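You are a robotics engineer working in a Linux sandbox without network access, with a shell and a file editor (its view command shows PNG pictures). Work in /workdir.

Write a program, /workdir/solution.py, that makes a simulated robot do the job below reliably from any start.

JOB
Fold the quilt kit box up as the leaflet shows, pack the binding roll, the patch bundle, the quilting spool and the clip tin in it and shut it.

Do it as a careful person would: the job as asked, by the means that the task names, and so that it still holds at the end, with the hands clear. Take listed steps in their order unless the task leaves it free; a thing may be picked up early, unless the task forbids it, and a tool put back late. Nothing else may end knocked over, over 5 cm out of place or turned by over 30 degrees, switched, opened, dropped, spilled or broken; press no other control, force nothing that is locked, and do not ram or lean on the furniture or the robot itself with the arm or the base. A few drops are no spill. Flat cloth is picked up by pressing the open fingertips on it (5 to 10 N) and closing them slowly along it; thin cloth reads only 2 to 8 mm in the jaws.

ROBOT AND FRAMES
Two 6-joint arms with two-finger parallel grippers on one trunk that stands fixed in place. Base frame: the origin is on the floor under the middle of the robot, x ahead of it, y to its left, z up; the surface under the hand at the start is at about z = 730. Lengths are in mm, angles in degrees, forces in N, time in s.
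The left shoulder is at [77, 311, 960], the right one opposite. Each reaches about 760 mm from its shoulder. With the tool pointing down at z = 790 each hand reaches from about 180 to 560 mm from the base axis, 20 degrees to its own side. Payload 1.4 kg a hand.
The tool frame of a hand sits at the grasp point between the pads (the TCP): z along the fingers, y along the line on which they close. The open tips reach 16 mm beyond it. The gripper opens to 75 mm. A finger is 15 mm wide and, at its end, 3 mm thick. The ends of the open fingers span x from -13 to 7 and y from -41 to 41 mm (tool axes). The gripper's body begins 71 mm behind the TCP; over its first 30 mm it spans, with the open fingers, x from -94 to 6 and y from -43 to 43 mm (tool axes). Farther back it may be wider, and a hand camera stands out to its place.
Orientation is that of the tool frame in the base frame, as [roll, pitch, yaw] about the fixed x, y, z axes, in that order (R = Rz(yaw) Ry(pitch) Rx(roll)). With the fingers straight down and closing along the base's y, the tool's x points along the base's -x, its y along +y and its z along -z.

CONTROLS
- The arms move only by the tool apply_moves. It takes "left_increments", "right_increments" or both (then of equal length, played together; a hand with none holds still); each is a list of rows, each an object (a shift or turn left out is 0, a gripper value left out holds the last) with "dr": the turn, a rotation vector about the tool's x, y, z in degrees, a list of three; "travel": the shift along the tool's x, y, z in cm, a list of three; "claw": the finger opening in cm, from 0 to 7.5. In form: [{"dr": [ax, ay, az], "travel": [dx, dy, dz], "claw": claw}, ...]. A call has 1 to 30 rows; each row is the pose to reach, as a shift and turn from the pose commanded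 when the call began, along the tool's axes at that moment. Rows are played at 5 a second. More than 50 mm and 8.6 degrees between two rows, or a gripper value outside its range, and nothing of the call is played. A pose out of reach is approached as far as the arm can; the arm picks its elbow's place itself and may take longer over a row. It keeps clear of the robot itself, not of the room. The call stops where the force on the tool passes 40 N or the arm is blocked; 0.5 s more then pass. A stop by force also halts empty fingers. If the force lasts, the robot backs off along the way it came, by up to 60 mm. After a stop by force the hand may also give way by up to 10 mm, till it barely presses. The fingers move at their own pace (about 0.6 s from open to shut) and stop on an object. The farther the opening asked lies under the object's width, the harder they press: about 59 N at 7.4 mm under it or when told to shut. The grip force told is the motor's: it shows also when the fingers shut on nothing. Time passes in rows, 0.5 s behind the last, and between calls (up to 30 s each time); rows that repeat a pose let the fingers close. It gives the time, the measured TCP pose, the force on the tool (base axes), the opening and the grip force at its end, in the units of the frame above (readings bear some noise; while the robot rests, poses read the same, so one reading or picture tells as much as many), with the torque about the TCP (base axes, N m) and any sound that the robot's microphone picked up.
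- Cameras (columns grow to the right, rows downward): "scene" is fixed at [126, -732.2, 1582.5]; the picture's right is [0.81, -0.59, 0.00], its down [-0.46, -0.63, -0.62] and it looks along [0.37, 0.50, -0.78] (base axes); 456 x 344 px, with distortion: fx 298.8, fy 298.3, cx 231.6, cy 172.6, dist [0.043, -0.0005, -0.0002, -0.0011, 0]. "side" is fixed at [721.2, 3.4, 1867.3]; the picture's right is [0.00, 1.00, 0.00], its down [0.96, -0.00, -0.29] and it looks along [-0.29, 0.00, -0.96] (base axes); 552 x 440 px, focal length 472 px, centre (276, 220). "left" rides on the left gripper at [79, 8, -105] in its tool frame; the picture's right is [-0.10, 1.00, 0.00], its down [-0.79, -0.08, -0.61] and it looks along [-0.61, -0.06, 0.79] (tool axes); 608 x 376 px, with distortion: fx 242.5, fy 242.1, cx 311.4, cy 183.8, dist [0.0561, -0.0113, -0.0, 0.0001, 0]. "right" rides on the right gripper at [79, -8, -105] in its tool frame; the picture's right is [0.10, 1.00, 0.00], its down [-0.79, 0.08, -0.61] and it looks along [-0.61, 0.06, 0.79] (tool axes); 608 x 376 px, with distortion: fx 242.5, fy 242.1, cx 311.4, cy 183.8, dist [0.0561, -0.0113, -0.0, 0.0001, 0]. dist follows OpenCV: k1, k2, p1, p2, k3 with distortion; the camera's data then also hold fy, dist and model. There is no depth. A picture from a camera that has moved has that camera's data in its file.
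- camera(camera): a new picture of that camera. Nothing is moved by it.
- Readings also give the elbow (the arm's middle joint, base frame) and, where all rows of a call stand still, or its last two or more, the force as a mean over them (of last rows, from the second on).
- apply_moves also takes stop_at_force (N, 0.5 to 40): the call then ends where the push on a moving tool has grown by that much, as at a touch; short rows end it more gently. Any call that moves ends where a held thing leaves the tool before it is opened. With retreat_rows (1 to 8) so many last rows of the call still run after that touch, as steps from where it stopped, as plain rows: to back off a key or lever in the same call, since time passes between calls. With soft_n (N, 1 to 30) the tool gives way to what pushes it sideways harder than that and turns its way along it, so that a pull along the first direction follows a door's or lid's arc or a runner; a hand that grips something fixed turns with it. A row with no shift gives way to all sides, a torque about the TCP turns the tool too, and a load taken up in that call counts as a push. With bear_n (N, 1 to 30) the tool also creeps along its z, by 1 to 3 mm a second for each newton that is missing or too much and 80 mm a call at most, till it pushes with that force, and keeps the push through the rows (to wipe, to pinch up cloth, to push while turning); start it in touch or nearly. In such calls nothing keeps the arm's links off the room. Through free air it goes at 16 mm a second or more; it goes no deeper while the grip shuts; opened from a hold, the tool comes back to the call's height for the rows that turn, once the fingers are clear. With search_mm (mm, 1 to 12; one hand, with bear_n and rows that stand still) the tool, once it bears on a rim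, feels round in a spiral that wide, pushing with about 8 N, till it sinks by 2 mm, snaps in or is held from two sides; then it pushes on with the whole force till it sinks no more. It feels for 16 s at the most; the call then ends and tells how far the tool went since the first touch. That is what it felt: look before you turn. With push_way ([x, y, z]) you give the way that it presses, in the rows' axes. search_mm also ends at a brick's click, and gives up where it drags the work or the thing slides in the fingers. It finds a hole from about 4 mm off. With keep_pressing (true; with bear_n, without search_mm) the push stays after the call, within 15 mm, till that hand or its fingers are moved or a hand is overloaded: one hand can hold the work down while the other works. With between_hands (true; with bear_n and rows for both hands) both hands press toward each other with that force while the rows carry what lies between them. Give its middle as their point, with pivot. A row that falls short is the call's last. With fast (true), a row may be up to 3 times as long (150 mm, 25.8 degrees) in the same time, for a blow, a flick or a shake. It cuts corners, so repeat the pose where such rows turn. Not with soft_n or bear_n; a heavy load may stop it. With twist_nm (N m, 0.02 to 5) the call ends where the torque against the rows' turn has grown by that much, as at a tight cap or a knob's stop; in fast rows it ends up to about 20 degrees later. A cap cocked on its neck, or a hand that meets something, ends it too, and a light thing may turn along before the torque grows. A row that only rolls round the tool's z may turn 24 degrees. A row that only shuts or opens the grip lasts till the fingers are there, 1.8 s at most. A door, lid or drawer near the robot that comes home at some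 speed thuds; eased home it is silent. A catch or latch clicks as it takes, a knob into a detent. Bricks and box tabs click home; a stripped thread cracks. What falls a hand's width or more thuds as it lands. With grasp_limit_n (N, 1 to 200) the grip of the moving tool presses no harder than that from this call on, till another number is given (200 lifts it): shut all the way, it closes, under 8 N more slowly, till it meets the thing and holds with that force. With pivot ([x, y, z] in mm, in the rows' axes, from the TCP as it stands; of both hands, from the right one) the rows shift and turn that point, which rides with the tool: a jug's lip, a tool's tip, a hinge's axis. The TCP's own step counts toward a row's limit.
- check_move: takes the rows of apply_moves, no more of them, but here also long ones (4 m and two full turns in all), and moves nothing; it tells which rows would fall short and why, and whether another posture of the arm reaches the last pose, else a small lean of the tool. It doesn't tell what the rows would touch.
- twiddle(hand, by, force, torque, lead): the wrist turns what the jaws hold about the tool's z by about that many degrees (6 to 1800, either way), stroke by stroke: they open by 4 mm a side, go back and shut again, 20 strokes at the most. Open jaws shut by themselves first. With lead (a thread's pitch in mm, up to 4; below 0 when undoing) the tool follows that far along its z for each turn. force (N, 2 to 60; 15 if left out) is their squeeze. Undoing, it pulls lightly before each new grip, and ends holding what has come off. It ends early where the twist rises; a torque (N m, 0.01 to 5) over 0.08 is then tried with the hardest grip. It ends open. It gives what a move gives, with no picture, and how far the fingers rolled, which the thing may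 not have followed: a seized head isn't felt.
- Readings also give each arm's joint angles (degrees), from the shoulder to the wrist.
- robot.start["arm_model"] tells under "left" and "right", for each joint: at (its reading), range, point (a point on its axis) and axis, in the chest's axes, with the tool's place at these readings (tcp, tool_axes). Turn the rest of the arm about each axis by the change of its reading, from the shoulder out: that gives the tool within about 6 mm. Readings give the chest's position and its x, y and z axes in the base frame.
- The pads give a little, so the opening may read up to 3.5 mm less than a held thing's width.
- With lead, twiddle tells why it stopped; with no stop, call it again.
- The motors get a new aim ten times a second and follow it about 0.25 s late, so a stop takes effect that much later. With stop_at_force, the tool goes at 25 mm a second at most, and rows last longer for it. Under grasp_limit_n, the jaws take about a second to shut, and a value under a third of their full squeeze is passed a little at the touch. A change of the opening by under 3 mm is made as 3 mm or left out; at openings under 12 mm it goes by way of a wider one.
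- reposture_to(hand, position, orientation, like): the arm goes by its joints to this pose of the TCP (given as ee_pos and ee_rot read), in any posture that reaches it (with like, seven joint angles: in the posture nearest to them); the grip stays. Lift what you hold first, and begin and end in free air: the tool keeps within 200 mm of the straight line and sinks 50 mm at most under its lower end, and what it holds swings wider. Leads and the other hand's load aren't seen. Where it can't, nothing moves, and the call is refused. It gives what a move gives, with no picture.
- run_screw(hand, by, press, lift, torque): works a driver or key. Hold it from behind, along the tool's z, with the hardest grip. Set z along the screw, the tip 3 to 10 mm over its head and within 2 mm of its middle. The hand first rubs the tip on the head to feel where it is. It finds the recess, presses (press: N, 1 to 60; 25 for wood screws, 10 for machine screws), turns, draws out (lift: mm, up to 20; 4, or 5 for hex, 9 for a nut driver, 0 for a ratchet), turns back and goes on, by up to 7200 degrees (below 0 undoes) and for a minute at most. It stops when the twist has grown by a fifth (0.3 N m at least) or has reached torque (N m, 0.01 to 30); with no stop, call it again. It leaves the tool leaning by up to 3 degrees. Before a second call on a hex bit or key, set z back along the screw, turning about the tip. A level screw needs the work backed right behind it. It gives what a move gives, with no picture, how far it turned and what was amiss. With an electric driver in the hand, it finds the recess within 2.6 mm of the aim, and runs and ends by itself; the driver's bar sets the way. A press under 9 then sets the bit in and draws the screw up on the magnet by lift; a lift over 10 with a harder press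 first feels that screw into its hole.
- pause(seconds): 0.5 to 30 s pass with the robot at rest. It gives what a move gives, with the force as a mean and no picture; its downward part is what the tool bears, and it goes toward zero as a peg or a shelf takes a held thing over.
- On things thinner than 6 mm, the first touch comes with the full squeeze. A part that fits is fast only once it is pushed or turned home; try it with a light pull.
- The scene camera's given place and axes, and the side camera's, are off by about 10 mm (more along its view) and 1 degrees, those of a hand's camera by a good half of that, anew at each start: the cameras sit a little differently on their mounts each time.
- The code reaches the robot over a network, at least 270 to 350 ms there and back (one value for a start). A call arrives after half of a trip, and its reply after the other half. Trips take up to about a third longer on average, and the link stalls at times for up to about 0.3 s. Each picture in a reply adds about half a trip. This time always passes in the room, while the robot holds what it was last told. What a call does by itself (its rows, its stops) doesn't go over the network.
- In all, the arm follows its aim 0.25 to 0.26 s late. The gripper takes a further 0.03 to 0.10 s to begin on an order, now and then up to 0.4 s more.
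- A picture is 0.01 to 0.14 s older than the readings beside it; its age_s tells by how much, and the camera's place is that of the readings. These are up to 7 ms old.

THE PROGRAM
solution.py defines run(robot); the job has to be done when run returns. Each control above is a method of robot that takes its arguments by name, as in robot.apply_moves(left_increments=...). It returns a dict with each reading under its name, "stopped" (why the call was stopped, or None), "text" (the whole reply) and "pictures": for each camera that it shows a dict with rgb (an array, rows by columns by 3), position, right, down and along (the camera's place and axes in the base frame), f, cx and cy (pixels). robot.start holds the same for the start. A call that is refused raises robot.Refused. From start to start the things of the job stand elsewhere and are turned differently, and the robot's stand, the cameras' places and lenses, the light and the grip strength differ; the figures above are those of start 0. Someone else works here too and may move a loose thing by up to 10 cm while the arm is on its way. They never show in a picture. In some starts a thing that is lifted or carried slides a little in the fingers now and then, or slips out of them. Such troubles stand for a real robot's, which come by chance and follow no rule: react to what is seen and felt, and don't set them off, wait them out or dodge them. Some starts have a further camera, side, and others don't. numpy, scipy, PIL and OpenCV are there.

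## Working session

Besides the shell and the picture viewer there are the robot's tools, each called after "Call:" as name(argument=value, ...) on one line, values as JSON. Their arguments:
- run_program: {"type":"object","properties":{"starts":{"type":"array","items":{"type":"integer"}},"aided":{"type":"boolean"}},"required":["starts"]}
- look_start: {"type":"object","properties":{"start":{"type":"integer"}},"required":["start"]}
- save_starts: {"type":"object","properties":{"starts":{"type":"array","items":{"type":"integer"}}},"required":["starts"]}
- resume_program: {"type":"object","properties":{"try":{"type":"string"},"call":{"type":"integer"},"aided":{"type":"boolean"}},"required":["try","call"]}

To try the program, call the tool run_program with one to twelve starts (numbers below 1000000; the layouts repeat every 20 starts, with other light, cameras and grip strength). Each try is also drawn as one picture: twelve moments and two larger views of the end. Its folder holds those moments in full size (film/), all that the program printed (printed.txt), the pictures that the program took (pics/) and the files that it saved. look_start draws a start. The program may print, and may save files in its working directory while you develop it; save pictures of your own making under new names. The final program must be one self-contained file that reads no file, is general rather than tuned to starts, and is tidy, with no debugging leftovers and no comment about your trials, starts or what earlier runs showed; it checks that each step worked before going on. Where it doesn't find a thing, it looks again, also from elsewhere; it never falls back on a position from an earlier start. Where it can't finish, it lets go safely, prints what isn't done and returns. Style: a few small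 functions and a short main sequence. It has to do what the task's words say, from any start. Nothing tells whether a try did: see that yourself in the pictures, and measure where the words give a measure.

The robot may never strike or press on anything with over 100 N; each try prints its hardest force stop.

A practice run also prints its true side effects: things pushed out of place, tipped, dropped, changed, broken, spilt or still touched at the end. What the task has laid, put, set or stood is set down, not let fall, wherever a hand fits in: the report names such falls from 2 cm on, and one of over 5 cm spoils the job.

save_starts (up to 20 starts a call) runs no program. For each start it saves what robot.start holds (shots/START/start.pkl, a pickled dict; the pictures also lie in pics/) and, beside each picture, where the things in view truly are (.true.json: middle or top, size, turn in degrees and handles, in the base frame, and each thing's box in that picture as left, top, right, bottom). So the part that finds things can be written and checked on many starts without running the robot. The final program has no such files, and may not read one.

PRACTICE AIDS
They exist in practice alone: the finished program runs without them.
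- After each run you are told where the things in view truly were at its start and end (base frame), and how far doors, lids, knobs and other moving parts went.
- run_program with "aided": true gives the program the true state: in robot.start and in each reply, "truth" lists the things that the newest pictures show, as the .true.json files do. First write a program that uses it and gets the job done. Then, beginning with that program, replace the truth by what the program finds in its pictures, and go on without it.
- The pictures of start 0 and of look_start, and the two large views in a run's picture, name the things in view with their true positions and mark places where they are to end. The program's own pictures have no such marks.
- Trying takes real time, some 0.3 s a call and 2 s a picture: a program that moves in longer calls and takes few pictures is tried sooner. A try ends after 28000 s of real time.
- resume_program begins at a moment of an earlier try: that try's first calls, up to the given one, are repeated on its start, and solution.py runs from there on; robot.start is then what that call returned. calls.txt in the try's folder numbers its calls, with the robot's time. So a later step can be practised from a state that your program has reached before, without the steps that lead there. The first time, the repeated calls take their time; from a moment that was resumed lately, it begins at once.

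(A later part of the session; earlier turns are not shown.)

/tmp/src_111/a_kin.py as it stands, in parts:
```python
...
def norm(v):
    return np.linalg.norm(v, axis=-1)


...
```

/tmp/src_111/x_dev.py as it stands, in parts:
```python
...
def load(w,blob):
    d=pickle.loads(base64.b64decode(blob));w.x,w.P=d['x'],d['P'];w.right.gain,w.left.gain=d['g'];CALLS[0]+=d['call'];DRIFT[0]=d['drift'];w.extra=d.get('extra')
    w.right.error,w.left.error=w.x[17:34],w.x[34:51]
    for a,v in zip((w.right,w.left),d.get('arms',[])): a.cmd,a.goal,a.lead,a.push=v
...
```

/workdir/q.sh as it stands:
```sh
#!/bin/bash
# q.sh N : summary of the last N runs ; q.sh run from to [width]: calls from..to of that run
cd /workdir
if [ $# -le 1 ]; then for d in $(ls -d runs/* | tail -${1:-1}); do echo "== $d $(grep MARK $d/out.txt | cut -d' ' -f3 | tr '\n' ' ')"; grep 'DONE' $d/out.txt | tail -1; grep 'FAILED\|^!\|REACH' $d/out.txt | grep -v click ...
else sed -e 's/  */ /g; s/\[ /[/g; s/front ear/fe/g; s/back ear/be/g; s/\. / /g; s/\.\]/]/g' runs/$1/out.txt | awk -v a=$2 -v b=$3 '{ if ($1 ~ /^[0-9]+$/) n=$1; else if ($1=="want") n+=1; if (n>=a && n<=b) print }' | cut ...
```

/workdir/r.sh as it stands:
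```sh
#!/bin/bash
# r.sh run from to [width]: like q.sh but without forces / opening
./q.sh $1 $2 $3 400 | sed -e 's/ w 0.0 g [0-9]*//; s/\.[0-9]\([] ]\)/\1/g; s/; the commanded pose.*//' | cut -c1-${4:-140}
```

```bash
cd /workdir && ./r.sh 116_start8 345 412 150; echo; ./r.sh 116_start2 451 500 220
```

```text
345 wall r [-0 81 22] F [1 2 3] w 9 g 36 top=88 inner=93 d [-0 5 0] 
346 shifted r [-0 79 22] F [-7 -6 2] w 9 g 36 d [2 2 0] 
351 look r 50 0 [375 -151 -0] moved [5 -1 -0] d [-3 3 0] top=89(86) inner=90(93) be-=62(73)
357 pinch r [-86 -230 2] F [-9 -1 22] w 44 g 15 top=86 d [-4 3 0] 
360 roll 48 r [-91 -228 8 ] F [-9 -1 20] w 37 g 13 wing-=53 d [-3 3 0] 
364 look r 56 0 [376 -150 -0] moved [1 0 -0] d [-4 3 0] top=89(86) inner=90(93) be-=62(73)
367 pinch r [-85 -230 3 ] F [-8 -0 22] w 41 g 14 wing-=23 d [-4 3 0] 
370 roll 48 r [-89 -229 7] F [-10 1 21] w 34 g 11 wing-=78 d [-4 3 1] 
374 look r 48 0 [376 -150 -0] moved [0 0 0] d [-4 3 1] top=89(86) inner=90(93) be-=62(73)
! 379 right ['stopped in row 11 (right hand): the held thing left the tool
381 clamp 40 r [-77 -232 30] F [-3 -2 4] w 3 g 58 wing-=49 d [34 -5 0] 
382 dragged r [-71 -232 5] F [0 -0 -1] w 2 g 58 wing-=58 d [34 -5 0] 
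! 383 right ['stopped in row 8 (right hand): the held thing left the tool
384 bend 62 80 r [-157 -234 -12] F [-5 0 6] wing-=20 d [41 3 5] 
385 held r [-157 -234 -12 ] F [-5 -0 6] d [41 3 5] 
388 back r [-87 -229 1] F [5 -2 -2] wing-=31 d [40 3 4] 
390 done r [-80 -233 80] F [-0 1 -3] w 35 g 0 d [40 3 4] 
393 look r 11 22 [383 -154 1] moved [7 -3 1] d [33 7 3] top=89(86) inner=90(93) be-=62(73) wing-=89(31)
396 look r 179 0 [419 -151 4] moved [42 -0 4] d [-1 4 0] top=89(86) inner=90(93) be-=62(73) wing-=88(31)
399 look r 32 2 [417 -152 4] moved [-1 -0 0] d [-0 4 -0] top=89(86) inner=90(93) be-=62(73) wing-=88(31)
405 pinch r [82 -229 3] F [10 -3 18] w 47 g 16 d [0 4 0] 
407 roll 48 r [85 -230 4] F [6 -2 18] w 28 g 0 wing+=9 d [-0 4 -0] 
411 look r 30 2 [416 -152 4] moved [-0 -0 -0 ] d [0 4 -0] top=89(86) inner=90(93) be-=62(73) wing-=87(31)

454 view s[10,6,0] 3 r[15,-2,0] 2 b[11,1,0] 1 t[8,1,0] 0.5
limit -40.94359058916331
460 wall l [-59 79 23] F [-2 3 2] w 8 g 35 inner=94 d [-5 5 -0 ] 
464 shifted l [-62 77 23] F [-4 5 2] w 8 g 35 d [-9 3 -0] 
468 look r 121 0 [366 -141 -0] moved [-3 -0 -0] d [-5 3 -0] top=89(86) inner=90(95) be-=62(74) wing-=86(89) be+=61(69)
475 ear r [-111 -91 24] F [-4 -2 0] w 55 g 0 be-=98 d [-5 3 0 ] 
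476 ear r [-109 -70 23] F [-4 -4 2] w 48 g 0 be-=127 d [-5 3 0] 
477 ear r [-98 -61 23] F [-3 -4 2] w 32 g 0 be-=142 d [-5 3 0 ] 
478 ear r [-92 -56 23] F [6 -1 -2] w 18 g 0 be-=158 d [-4 4 0] 
479 ear r [-90 -55 22] F [5 -0 -2] w 8 g 1 be-=172 d [-3 5 1] 
480 ear r [-103 -109 80] F [-2 2 -2] w 47 g 0 be-=93 d [-3 5 1] 
487 ear r [108 -92 23 ] F [-0 -1 -2] w 54 g 0 be+=92 d [-4 5 1] 
488 ear r [109 -71 25] F [-7 -2 2] w 51 g 0 be+=120 d [-3 5 1] 
489 ear r [99 -63 24] F [-7 -2 2] w 31 g 0 be+=137 d [-3 5 1] 
490 ear r [97 -62 24] F [-7 -3 2] w 18 g 1 be+=155 d [-4 5 0] 
491 ear r [95 -62 25 ] F [-7 -3 2] w 8 g 0 be+=170 d [-6 5 0 ] 
492 ear r [108 -109 79] F [-0 0 -3] w 48 g 0 be+=92 d [-6 5 0 ] 
495 look r 11 0 [366 -142 -1 ] moved [0 -1 -0] d [-7 6 0] top=89(86) inner=90(95) wing-=86(89)
! 496 right ['right hand out of reach, approached as far as the arm can: row 11 (row 11: the arm would meet the other arm; short by 8 mm and 2 degrees)', 'stopped in row 11 (left hand): the arm was blocked (arm near the 
498 look r 38 0 [366 -142 -0] moved [0 -1 0] d [-7 6 -0] top=89(86) inner=90(95) be-=81(93) wing-=86(89) be+=89(92) wing+=93(90)
```

```bash
cd /workdir && ./r.sh 116_start0 603 660 130; ./r.sh 116_start4 695 720 130
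```

```text
605 look l 43 0 [366 -111 -0] moved [-0 2 0] d [7 -1 -0] top=89(84) inner=90(95) be-=87(92) wing-=86(90) wing+=93(90)
609 hold l [0 80 54] F [0 -0 10] d [7 -1 -0] 
610 hold l [-0 77 54] F [1 1 17] d [7 -1 -0] 
614 shut 30 [0 3 1] [0 0 0] r [-0 -275 69] F [6 -3 -2] tuck=64 d [7 -1 -0] 
615 shut 46 [-5 6 -0] [-0 1 -0 ] r [5 -239 116] F [0 -2 -2] tuck=57 d [7 -1 -0] 
616 shut 62 [1 0 2] [-0 1 0] r [-1 -181 147] F [-1 -2 -4] lid=3 d [7 -1 -0] 
617 shut 78 [2 1 2] [0 1 1] r [-2 -124 168] F [6 -3 -0] lid=4 d [7 -1 -0] 
618 shut 93 [1 1 -0] [0 2 0] r [-1 -80 176 ] F [7 -3 0] lid=6 d [7 -1 -0] 
619 shut 109 [-0 -0 -3] [0 2 -0] r [0 -45 172] F [6 -3 1] lid=18 d [7 -1 -0] 
620 shut 125 [-1 -4 -2] [0 1 -0] r [1 -11 156] F [-6 -3 1] lid=35 d [7 -1 -0] 
621 shut 134 [-1 -3 -3] [0 1 -1 ] r [1 3 145 ] F [-7 -3 1] lid=43 d [7 -1 -0] 
622 shut 142 [-3 -2 -3] [-0 1 -1] r [3 14 132] F [1 -1 3] lid=51 d [7 -1 -0] 
623 shut 150 [-1 -1 -0] [-0 0 -1] r [1 22 115] F [0 -0 3] lid=59 d [7 -1 -0] 
626 on tuck l [-0 82 106] F [-0 -2 4] w 35 g 0 lid=63 tuck=62 d [7 -1 -0] 
632 back r [0 -97 4] F [-1 -3 18] w 69 g 0 back=90 tuck=67 d [7 2 -0] 
633 tuck 27 78 [1 -1 -0] [0 -3 -1] l [-1 78 100] F [-6 6 2] w 35 g 0 tuck=76 d [7 2 -0] 
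634 tuck 27 93 [-0 3 -5] [0 -4 -2] l [-0 66 100] F [-5 7 3] w 35 g 1 lid=59 tuck=99 d [7 2 -0] 
635 tuck 26 102 [-1 3 -4 ] [0 -5 -2] l [1 63 94] F [-6 7 3] w 35 g 1 lid=61 tuck=107 d [7 2 -0] 
636 tuck 25 102 [-2 4 -6] [0 -4 -3] l [2 62 94] F [1 3 5] w 35 g 0 d [7 2 -0] 
637 tuck 21 102 [0 3 -0] [0 -3 -3 ] l [-0 65 77] F [1 1 5] w 35 g 2 lid=68 tuck=110 d [7 2 -0] 
638 tuck 17 102 [-0 0 1] [0 -2 -2] l [-0 70 65] F [2 1 4] w 35 g 1 lid=73 tuck=105 d [7 2 -0] 
639 tuck 12 100 [0 -0 -0] [0 -2 -2] l [-0 72 53] F [1 1 5] w 35 g 1 lid=78 tuck=102 d [7 2 -0] 
640 clear l [-1 47 77] F [5 -4 -0] w 56 g 0 tuck=96 d [7 2 -0] 
641 press [0 0 -2 ] l [-2 49 70] F [1 -2 4] w 56 g 0 lid=82 d [7 2 -0] 
642 press [0 0 -2] l [-2 50 59] F [-1 0 3] w 56 g 0 lid=87 tuck=92 d [7 2 -0] 
643 press [0 0 -2 ] l [-2 50 55] F [-1 -1 5] w 56 g 0 lid=89 d [7 2 -0] 
645 down l [-4 54 47 ] F [0 -2 5] w 56 g 1 lid=92 tuck=88 d [7 2 -0] 
652 look r 155 1 [367 -109 -0] moved [1 2 -0] d [5 -0 -0] top=89(84) inner=90(96) be-=82(90) wing-=86(90) be+=82(90) wing+=93(90)
DONE shut_lid front=90 top=84 inner=96 back=88 lid=95 tuck=85 side-=90 fear-=90 bear-=90 wing-=90 side+=90 fear+=90 bear+=90 wing+
MARK 8 653
695 tuck 27 93 [-1 3 -5] [0 -4 -2] l [1 66 100] F [-6 8 3] w 35 g 1 lid=59 tuck=100 d [-1 5 -0] 
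696 tuck 26 102 [-3 4 -4] [0 -4 -2] l [3 61 95] F [-6 9 4] w 35 g 1 tuck=110 d [-1 5 -0] 
697 tuck 25 102 [-3 6 -7] [-0 -3 -3 ] l [3 60 95] F [3 2 5] w 35 g 1 d [-1 5 -0] 
698 tuck 21 102 [1 0 0] [-0 -2 -2] l [-1 68 76] F [1 0 4] w 35 g 1 lid=68 tuck=106 d [-2 4 -0 ] 
699 tuck 17 102 [2 -1 2] [-0 -2 -2] l [-2 72 64 ] F [1 1 4] w 35 g 1 lid=74 tuck=101 d [-2 4 -0 ] 
700 tuck 12 100 [1 -1 -1] [0 -3 -3] l [-1 73 54] F [-1 2 6] w 34 g 1 lid=78 d [-2 4 -0 ] 
701 clear l [-1 49 77] F [5 -4 -1] w 56 g 0 tuck=96 d [-2 4 -0 ] 
702 press [-0 0 -2 ] l [-1 51 71] F [0 -2 4] w 56 g 1 lid=82 d [-2 4 -0 ] 
703 press [-0 0 -2] l [-3 54 58] F [0 -3 4] w 56 g 0 lid=88 tuck=92 d [-2 4 -0 ] 
704 press [-0 0 -2 ] l [-3 54 55] F [1 -1 5] w 56 g 0 d [-2 4 -0 ] 
706 down l [-5 57 47] F [-1 -1 6] w 56 g 1 lid=92 tuck=88 d [-2 5 -0 ] 
713 look r 195 0 [364 -114 0 ] moved [-0 2 -0] d [-2 2 0] top=89(83) inner=90(96) tuck=54(86) be-=83(92) be+=83(90) wing+=93(89)
DONE shut_lid front=90 top=83 inner=96 back=89 lid=94 tuck=86 side-=90 fear-=90 bear-=92 wing-=90 side+=90 fear+=90 bear+=90 wing+
MARK 8 714
```

View /workdir/runs/116_start0/film.png

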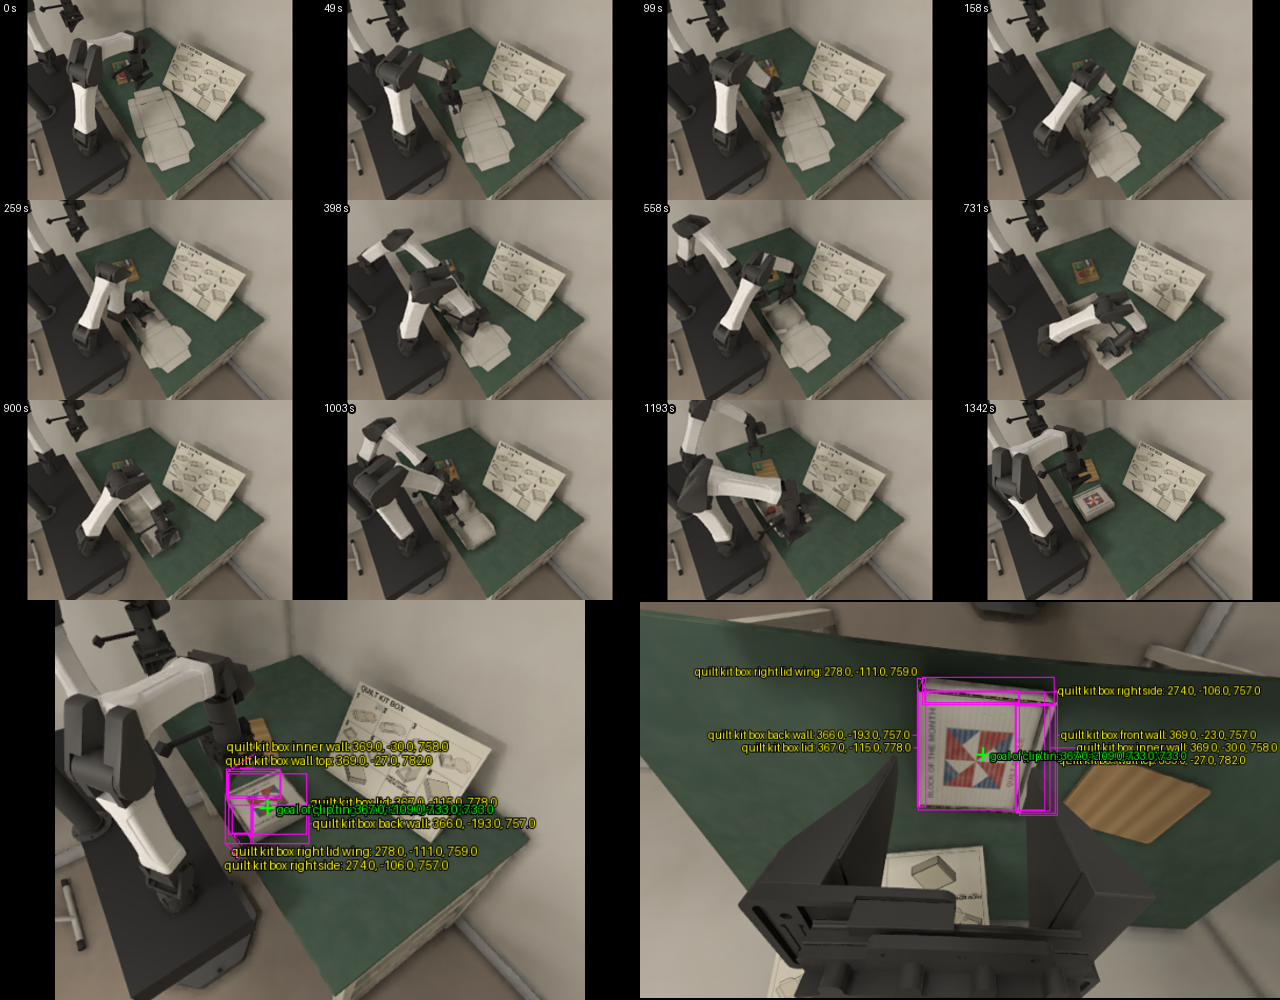

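```bash
cd /workdir && for r in runs/11[016]_start*; do echo "== $r"; sed -e 's/  */ /g; s/\[ /[/g; s/\. / /g; s/\.\]/]/g; s/\.[0-9]\([] ]\)/\1/g; s/ F \[[^]]*\]//; s/front ear[^ ]* //g; s/back ear[^ ]* //g' $r/out.txt | grep ' clamp' | cut -d' ' -f3,5- | tr '\n' '|'; echo; done
```

```text
== runs/110_start3
39 [-85 -228 27] w 4 g 9 wing-=81 d [0 1 1] |38 [84 -225 24] w 2 g 13 wing+=88 d [-8 3 -0] |37 [-19 -289 27] w 4 g 8 tuck=81 d [-5 10 0] |
== runs/111_start0
39 [-85 -23 30] w 5 g 7 side-=79 d [14 -6 -0] |43 [95 -6 26] w 2 g 59 side+=90 d [1 0 -0] |
== runs/111_start1
41 [96 -6 30] w 6 g 8 side+=77 d [-5 1 0] |44 [92 -5 23] w 2 g 49 side+=89 d [-3 3 0] |40 [-90 -22 25] w 2 g 43 side-=88 d [1 3 0] 1|40 [-86 -229 24] w 2 g 48 wing-=88 d [-1 -0 0] 1|44 [86 -225 18 ] w 2 g 36 wing+=89 d [-9 1 1 ] |37 [-19 -290 25] w 5 g 6 tuck=79 d [-5 11 1 ] |
== runs/111_start11
40 [91 -5 27] w 2 g 38 side+=89 d [-5 -0 -0] |40 [-91 -22 29] w 3 g 8 side-=86 d [1 0 0] |
== runs/111_start2
37 [-90 -20 31 ] w 6 g 7 side-=76 d [12 -1 -1] |44 [-88 -21 23] w 2 g 50 side-=87 d [4 0 -0] 2|37 [88 -6 33] w 2 g 22 side+=88 d [-6 2 -1] |
== runs/111_start4
41 [94 -3 26] w 5 g 6 side+=83 d [-4 2 0] |44 [-89 -22 25] w 2 g 53 side-=87 d [4 0 0] 1|41 [-86 -229 24] w 2 g 42 wing-=89 d [-0 -0 0] |41 [86 -226 21] w 3 g 7 wing+=86 d [-5 2 -0] |37 [-19 -289 24] w 4 g 6 tuck=85 d [-3 7 -0] |
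== runs/111_start5
42 [-92 -19 22] w 2 g 46 side-=88 d [1 2 0] 1|40 [93 -4 28] w 1 g 60 side+=90 d [-1 2 -0] |
== runs/116_start0
39 [-83 -20 34] w 2 g 59 side-=86 d [12 -0 -0] 1|39 [88 -5 30 ] w 2 g 17 side+=87 d [-7 2 -0] |39 [-82 -231 27] w 4 g 6 d [13 -2 0] 1|39 [87 -227 24 ] w 2 g 8 wing+=88 d [2 0 -0] |37 [-19 -291 26] w 4 g 6 tuck=84 d [5 4 -0] |
== runs/116_start11

== runs/116_start2
37 [-85 -22 36 ] w 4 g 8 side-=81 d [13 -2 -1] 1|41 [90 -6 27] w 4 g 7 side+=84 d [-8 3 -0] |40 [-86 -230 24] w 3 g 7 wing-=86 d [-3 -3 0] 1|40 [88 -227 24] w 2 g 19 wing+=89 d [-5 4 -0] |37 [-21 -287 25] w 3 g 6 tuck=84 d [-3 11 -0] |
== runs/116_start4
41 [-87 -19 28] w 2 g 9 side-=86 d [7 2 -0] 1|41 [91 -6 26] w 3 g 8 side+=86 d [-4 2 0] |40 [-83 -230 27] w 3 g 8 wing-=84 d [5 -0 0] |38 [79 -227 19] w 2 g 53 wing+=88 d [-12 1 0] |38 [-19 -290 26 ] w 2 g 7 tuck=88 d [-1 5 0] |
== runs/116_start5
44 [-90 -23 21] w 2 g 60 side-=88 d [2 -0 0] 1|39 [90 -5 33] w 4 g 11 side+=82 d [-10 1 0] |
== runs/116_start8
37 [-89 -18 36] w 3 g 8 side-=84 d [7 2 -0] 1|42 [87 -10 18] w 2 g 14 side+=87 d [-8 2 0] 1|40 [-77 -232 30] w 3 g 58 wing-=49 d [34 -5 0] |43 [94 -231 26] w 4 g 7 d [3 0 -0] |37 [-20 -292 23] w 2 g 7 tuck=89 d [0 5 -0] |
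```

```bash
cd /workdir && cat > mv.py <<'E'
import pickle,glob,sys,numpy as np
for d in sorted(glob.glob('runs/'+sys.argv[1])):
    try: L=pickle.load(open(d+'/log.pkl','rb'))
    except Exception: continue
    last={}
    for e in L:
        o=e['o']
        for t in o.get('truth') or []:
            n=t['name']
            if n in('quilt kit box','quilting spool','binding roll','patch bundle','clip tin','parts board'):
                c=np.array(t['centre'])
                if n in last and np.linalg.norm(c-last[n][0])>12:
                    dist=min(np.linalg.norm(np.array(oo[s+'_ee_pos'])-cc) for s in('left','right') for oo,cc in((o,c),(last[n][1],last[n][0])))
                    low=min(oo[s+'_ee_pos'][2] for s in('left','right') for oo in(o,last[n][1]))
                    if (dist>45 and n!='quilt kit box') or low>795: print(d[5:],n,round(o['clock']),last[n][0],c,round(dist),t.get('tilt'))
                last[n]=c,o
E
python3 mv.py '*' | tail -40
```

```text
Traceback (most recent call last):
  File "/workdir/mv.py", line 7, in <module>
    o=e['o']
      ~^^^^^
KeyError: 'o'
```

```bash
cd /workdir && python3 mv.py '1*' | cut -c1-130 | tail -40; python3 mv.py '09*' | cut -c1-130 | tail
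```

```text
103_start16 quilt kit box 561 [ 378. -214.  791.] [ 445. -202.  812.] 86 1
103_start16 quilt kit box 562 [ 445. -202.  812.] [ 448. -200.  789.] 90 1
108_start16 quilting spool 1015 [326. 117. 755.] [347. 171. 755.] 64 0
108_start16 patch bundle 1121 [ 425. -156.  750.] [ 405. -135.  744.] 57 0
110_start3 quilting spool 991 [449. 198. 755.] [496. 187. 755.] 65 0
111_start0 quilt kit box 594 [ 398. -195.  783.] [ 427. -174.  806.] 74 12
111_start0 quilt kit box 597 [ 427. -174.  806.] [ 438. -180.  787.] 76 9
111_start1 patch bundle 1200 [367. 302. 749.] [356. 274. 749.] 55 0
111_start11 quilt kit box 498 [ 374. -287.  731.] [ 374. -283.  750.] 97 13
111_start11 quilt kit box 506 [ 374. -284.  747.] [ 374. -286.  732.] 98 0
111_start11 quilt kit box 542 [ 374. -286.  732.] [ 372. -323.  732.] 119 0
111_start4 binding roll 1158 [342.  88. 753.] [353. 146. 753.] 90 0
113_start5 quilt kit box 583 [ 369. -244.  785.] [ 432. -225.  801.] 84 15
113_start5 quilt kit box 585 [ 432. -225.  801.] [ 435. -224.  773.] 87 15
092_start16 quilt kit box 1146 [ 378. -117.  731.] [ 369. -108.  731.] 128 0
092_start16 patch bundle 1146 [ 413. -157.  744.] [ 400. -152.  744.] 115 0
092_start16 quilting spool 1146 [341. -94. 750.] [335. -81. 750.] 143 0
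092_start16 clip tin 1146 [ 339. -149.  742.] [ 326. -135.  742.] 162 0
094_start16 binding roll 1128 [416. -98. 748.] [402. -98. 748.] 93 0
094_start16 quilting spool 1128 [341. -94. 750.] [327. -96. 750.] 165 0
094_start16 clip tin 1128 [ 339. -149.  742.] [ 327. -151.  743.] 178 0
099_start16 quilt kit box 512 [ 392. -264.  732.] [ 503. -229.  733.] 157 1
```

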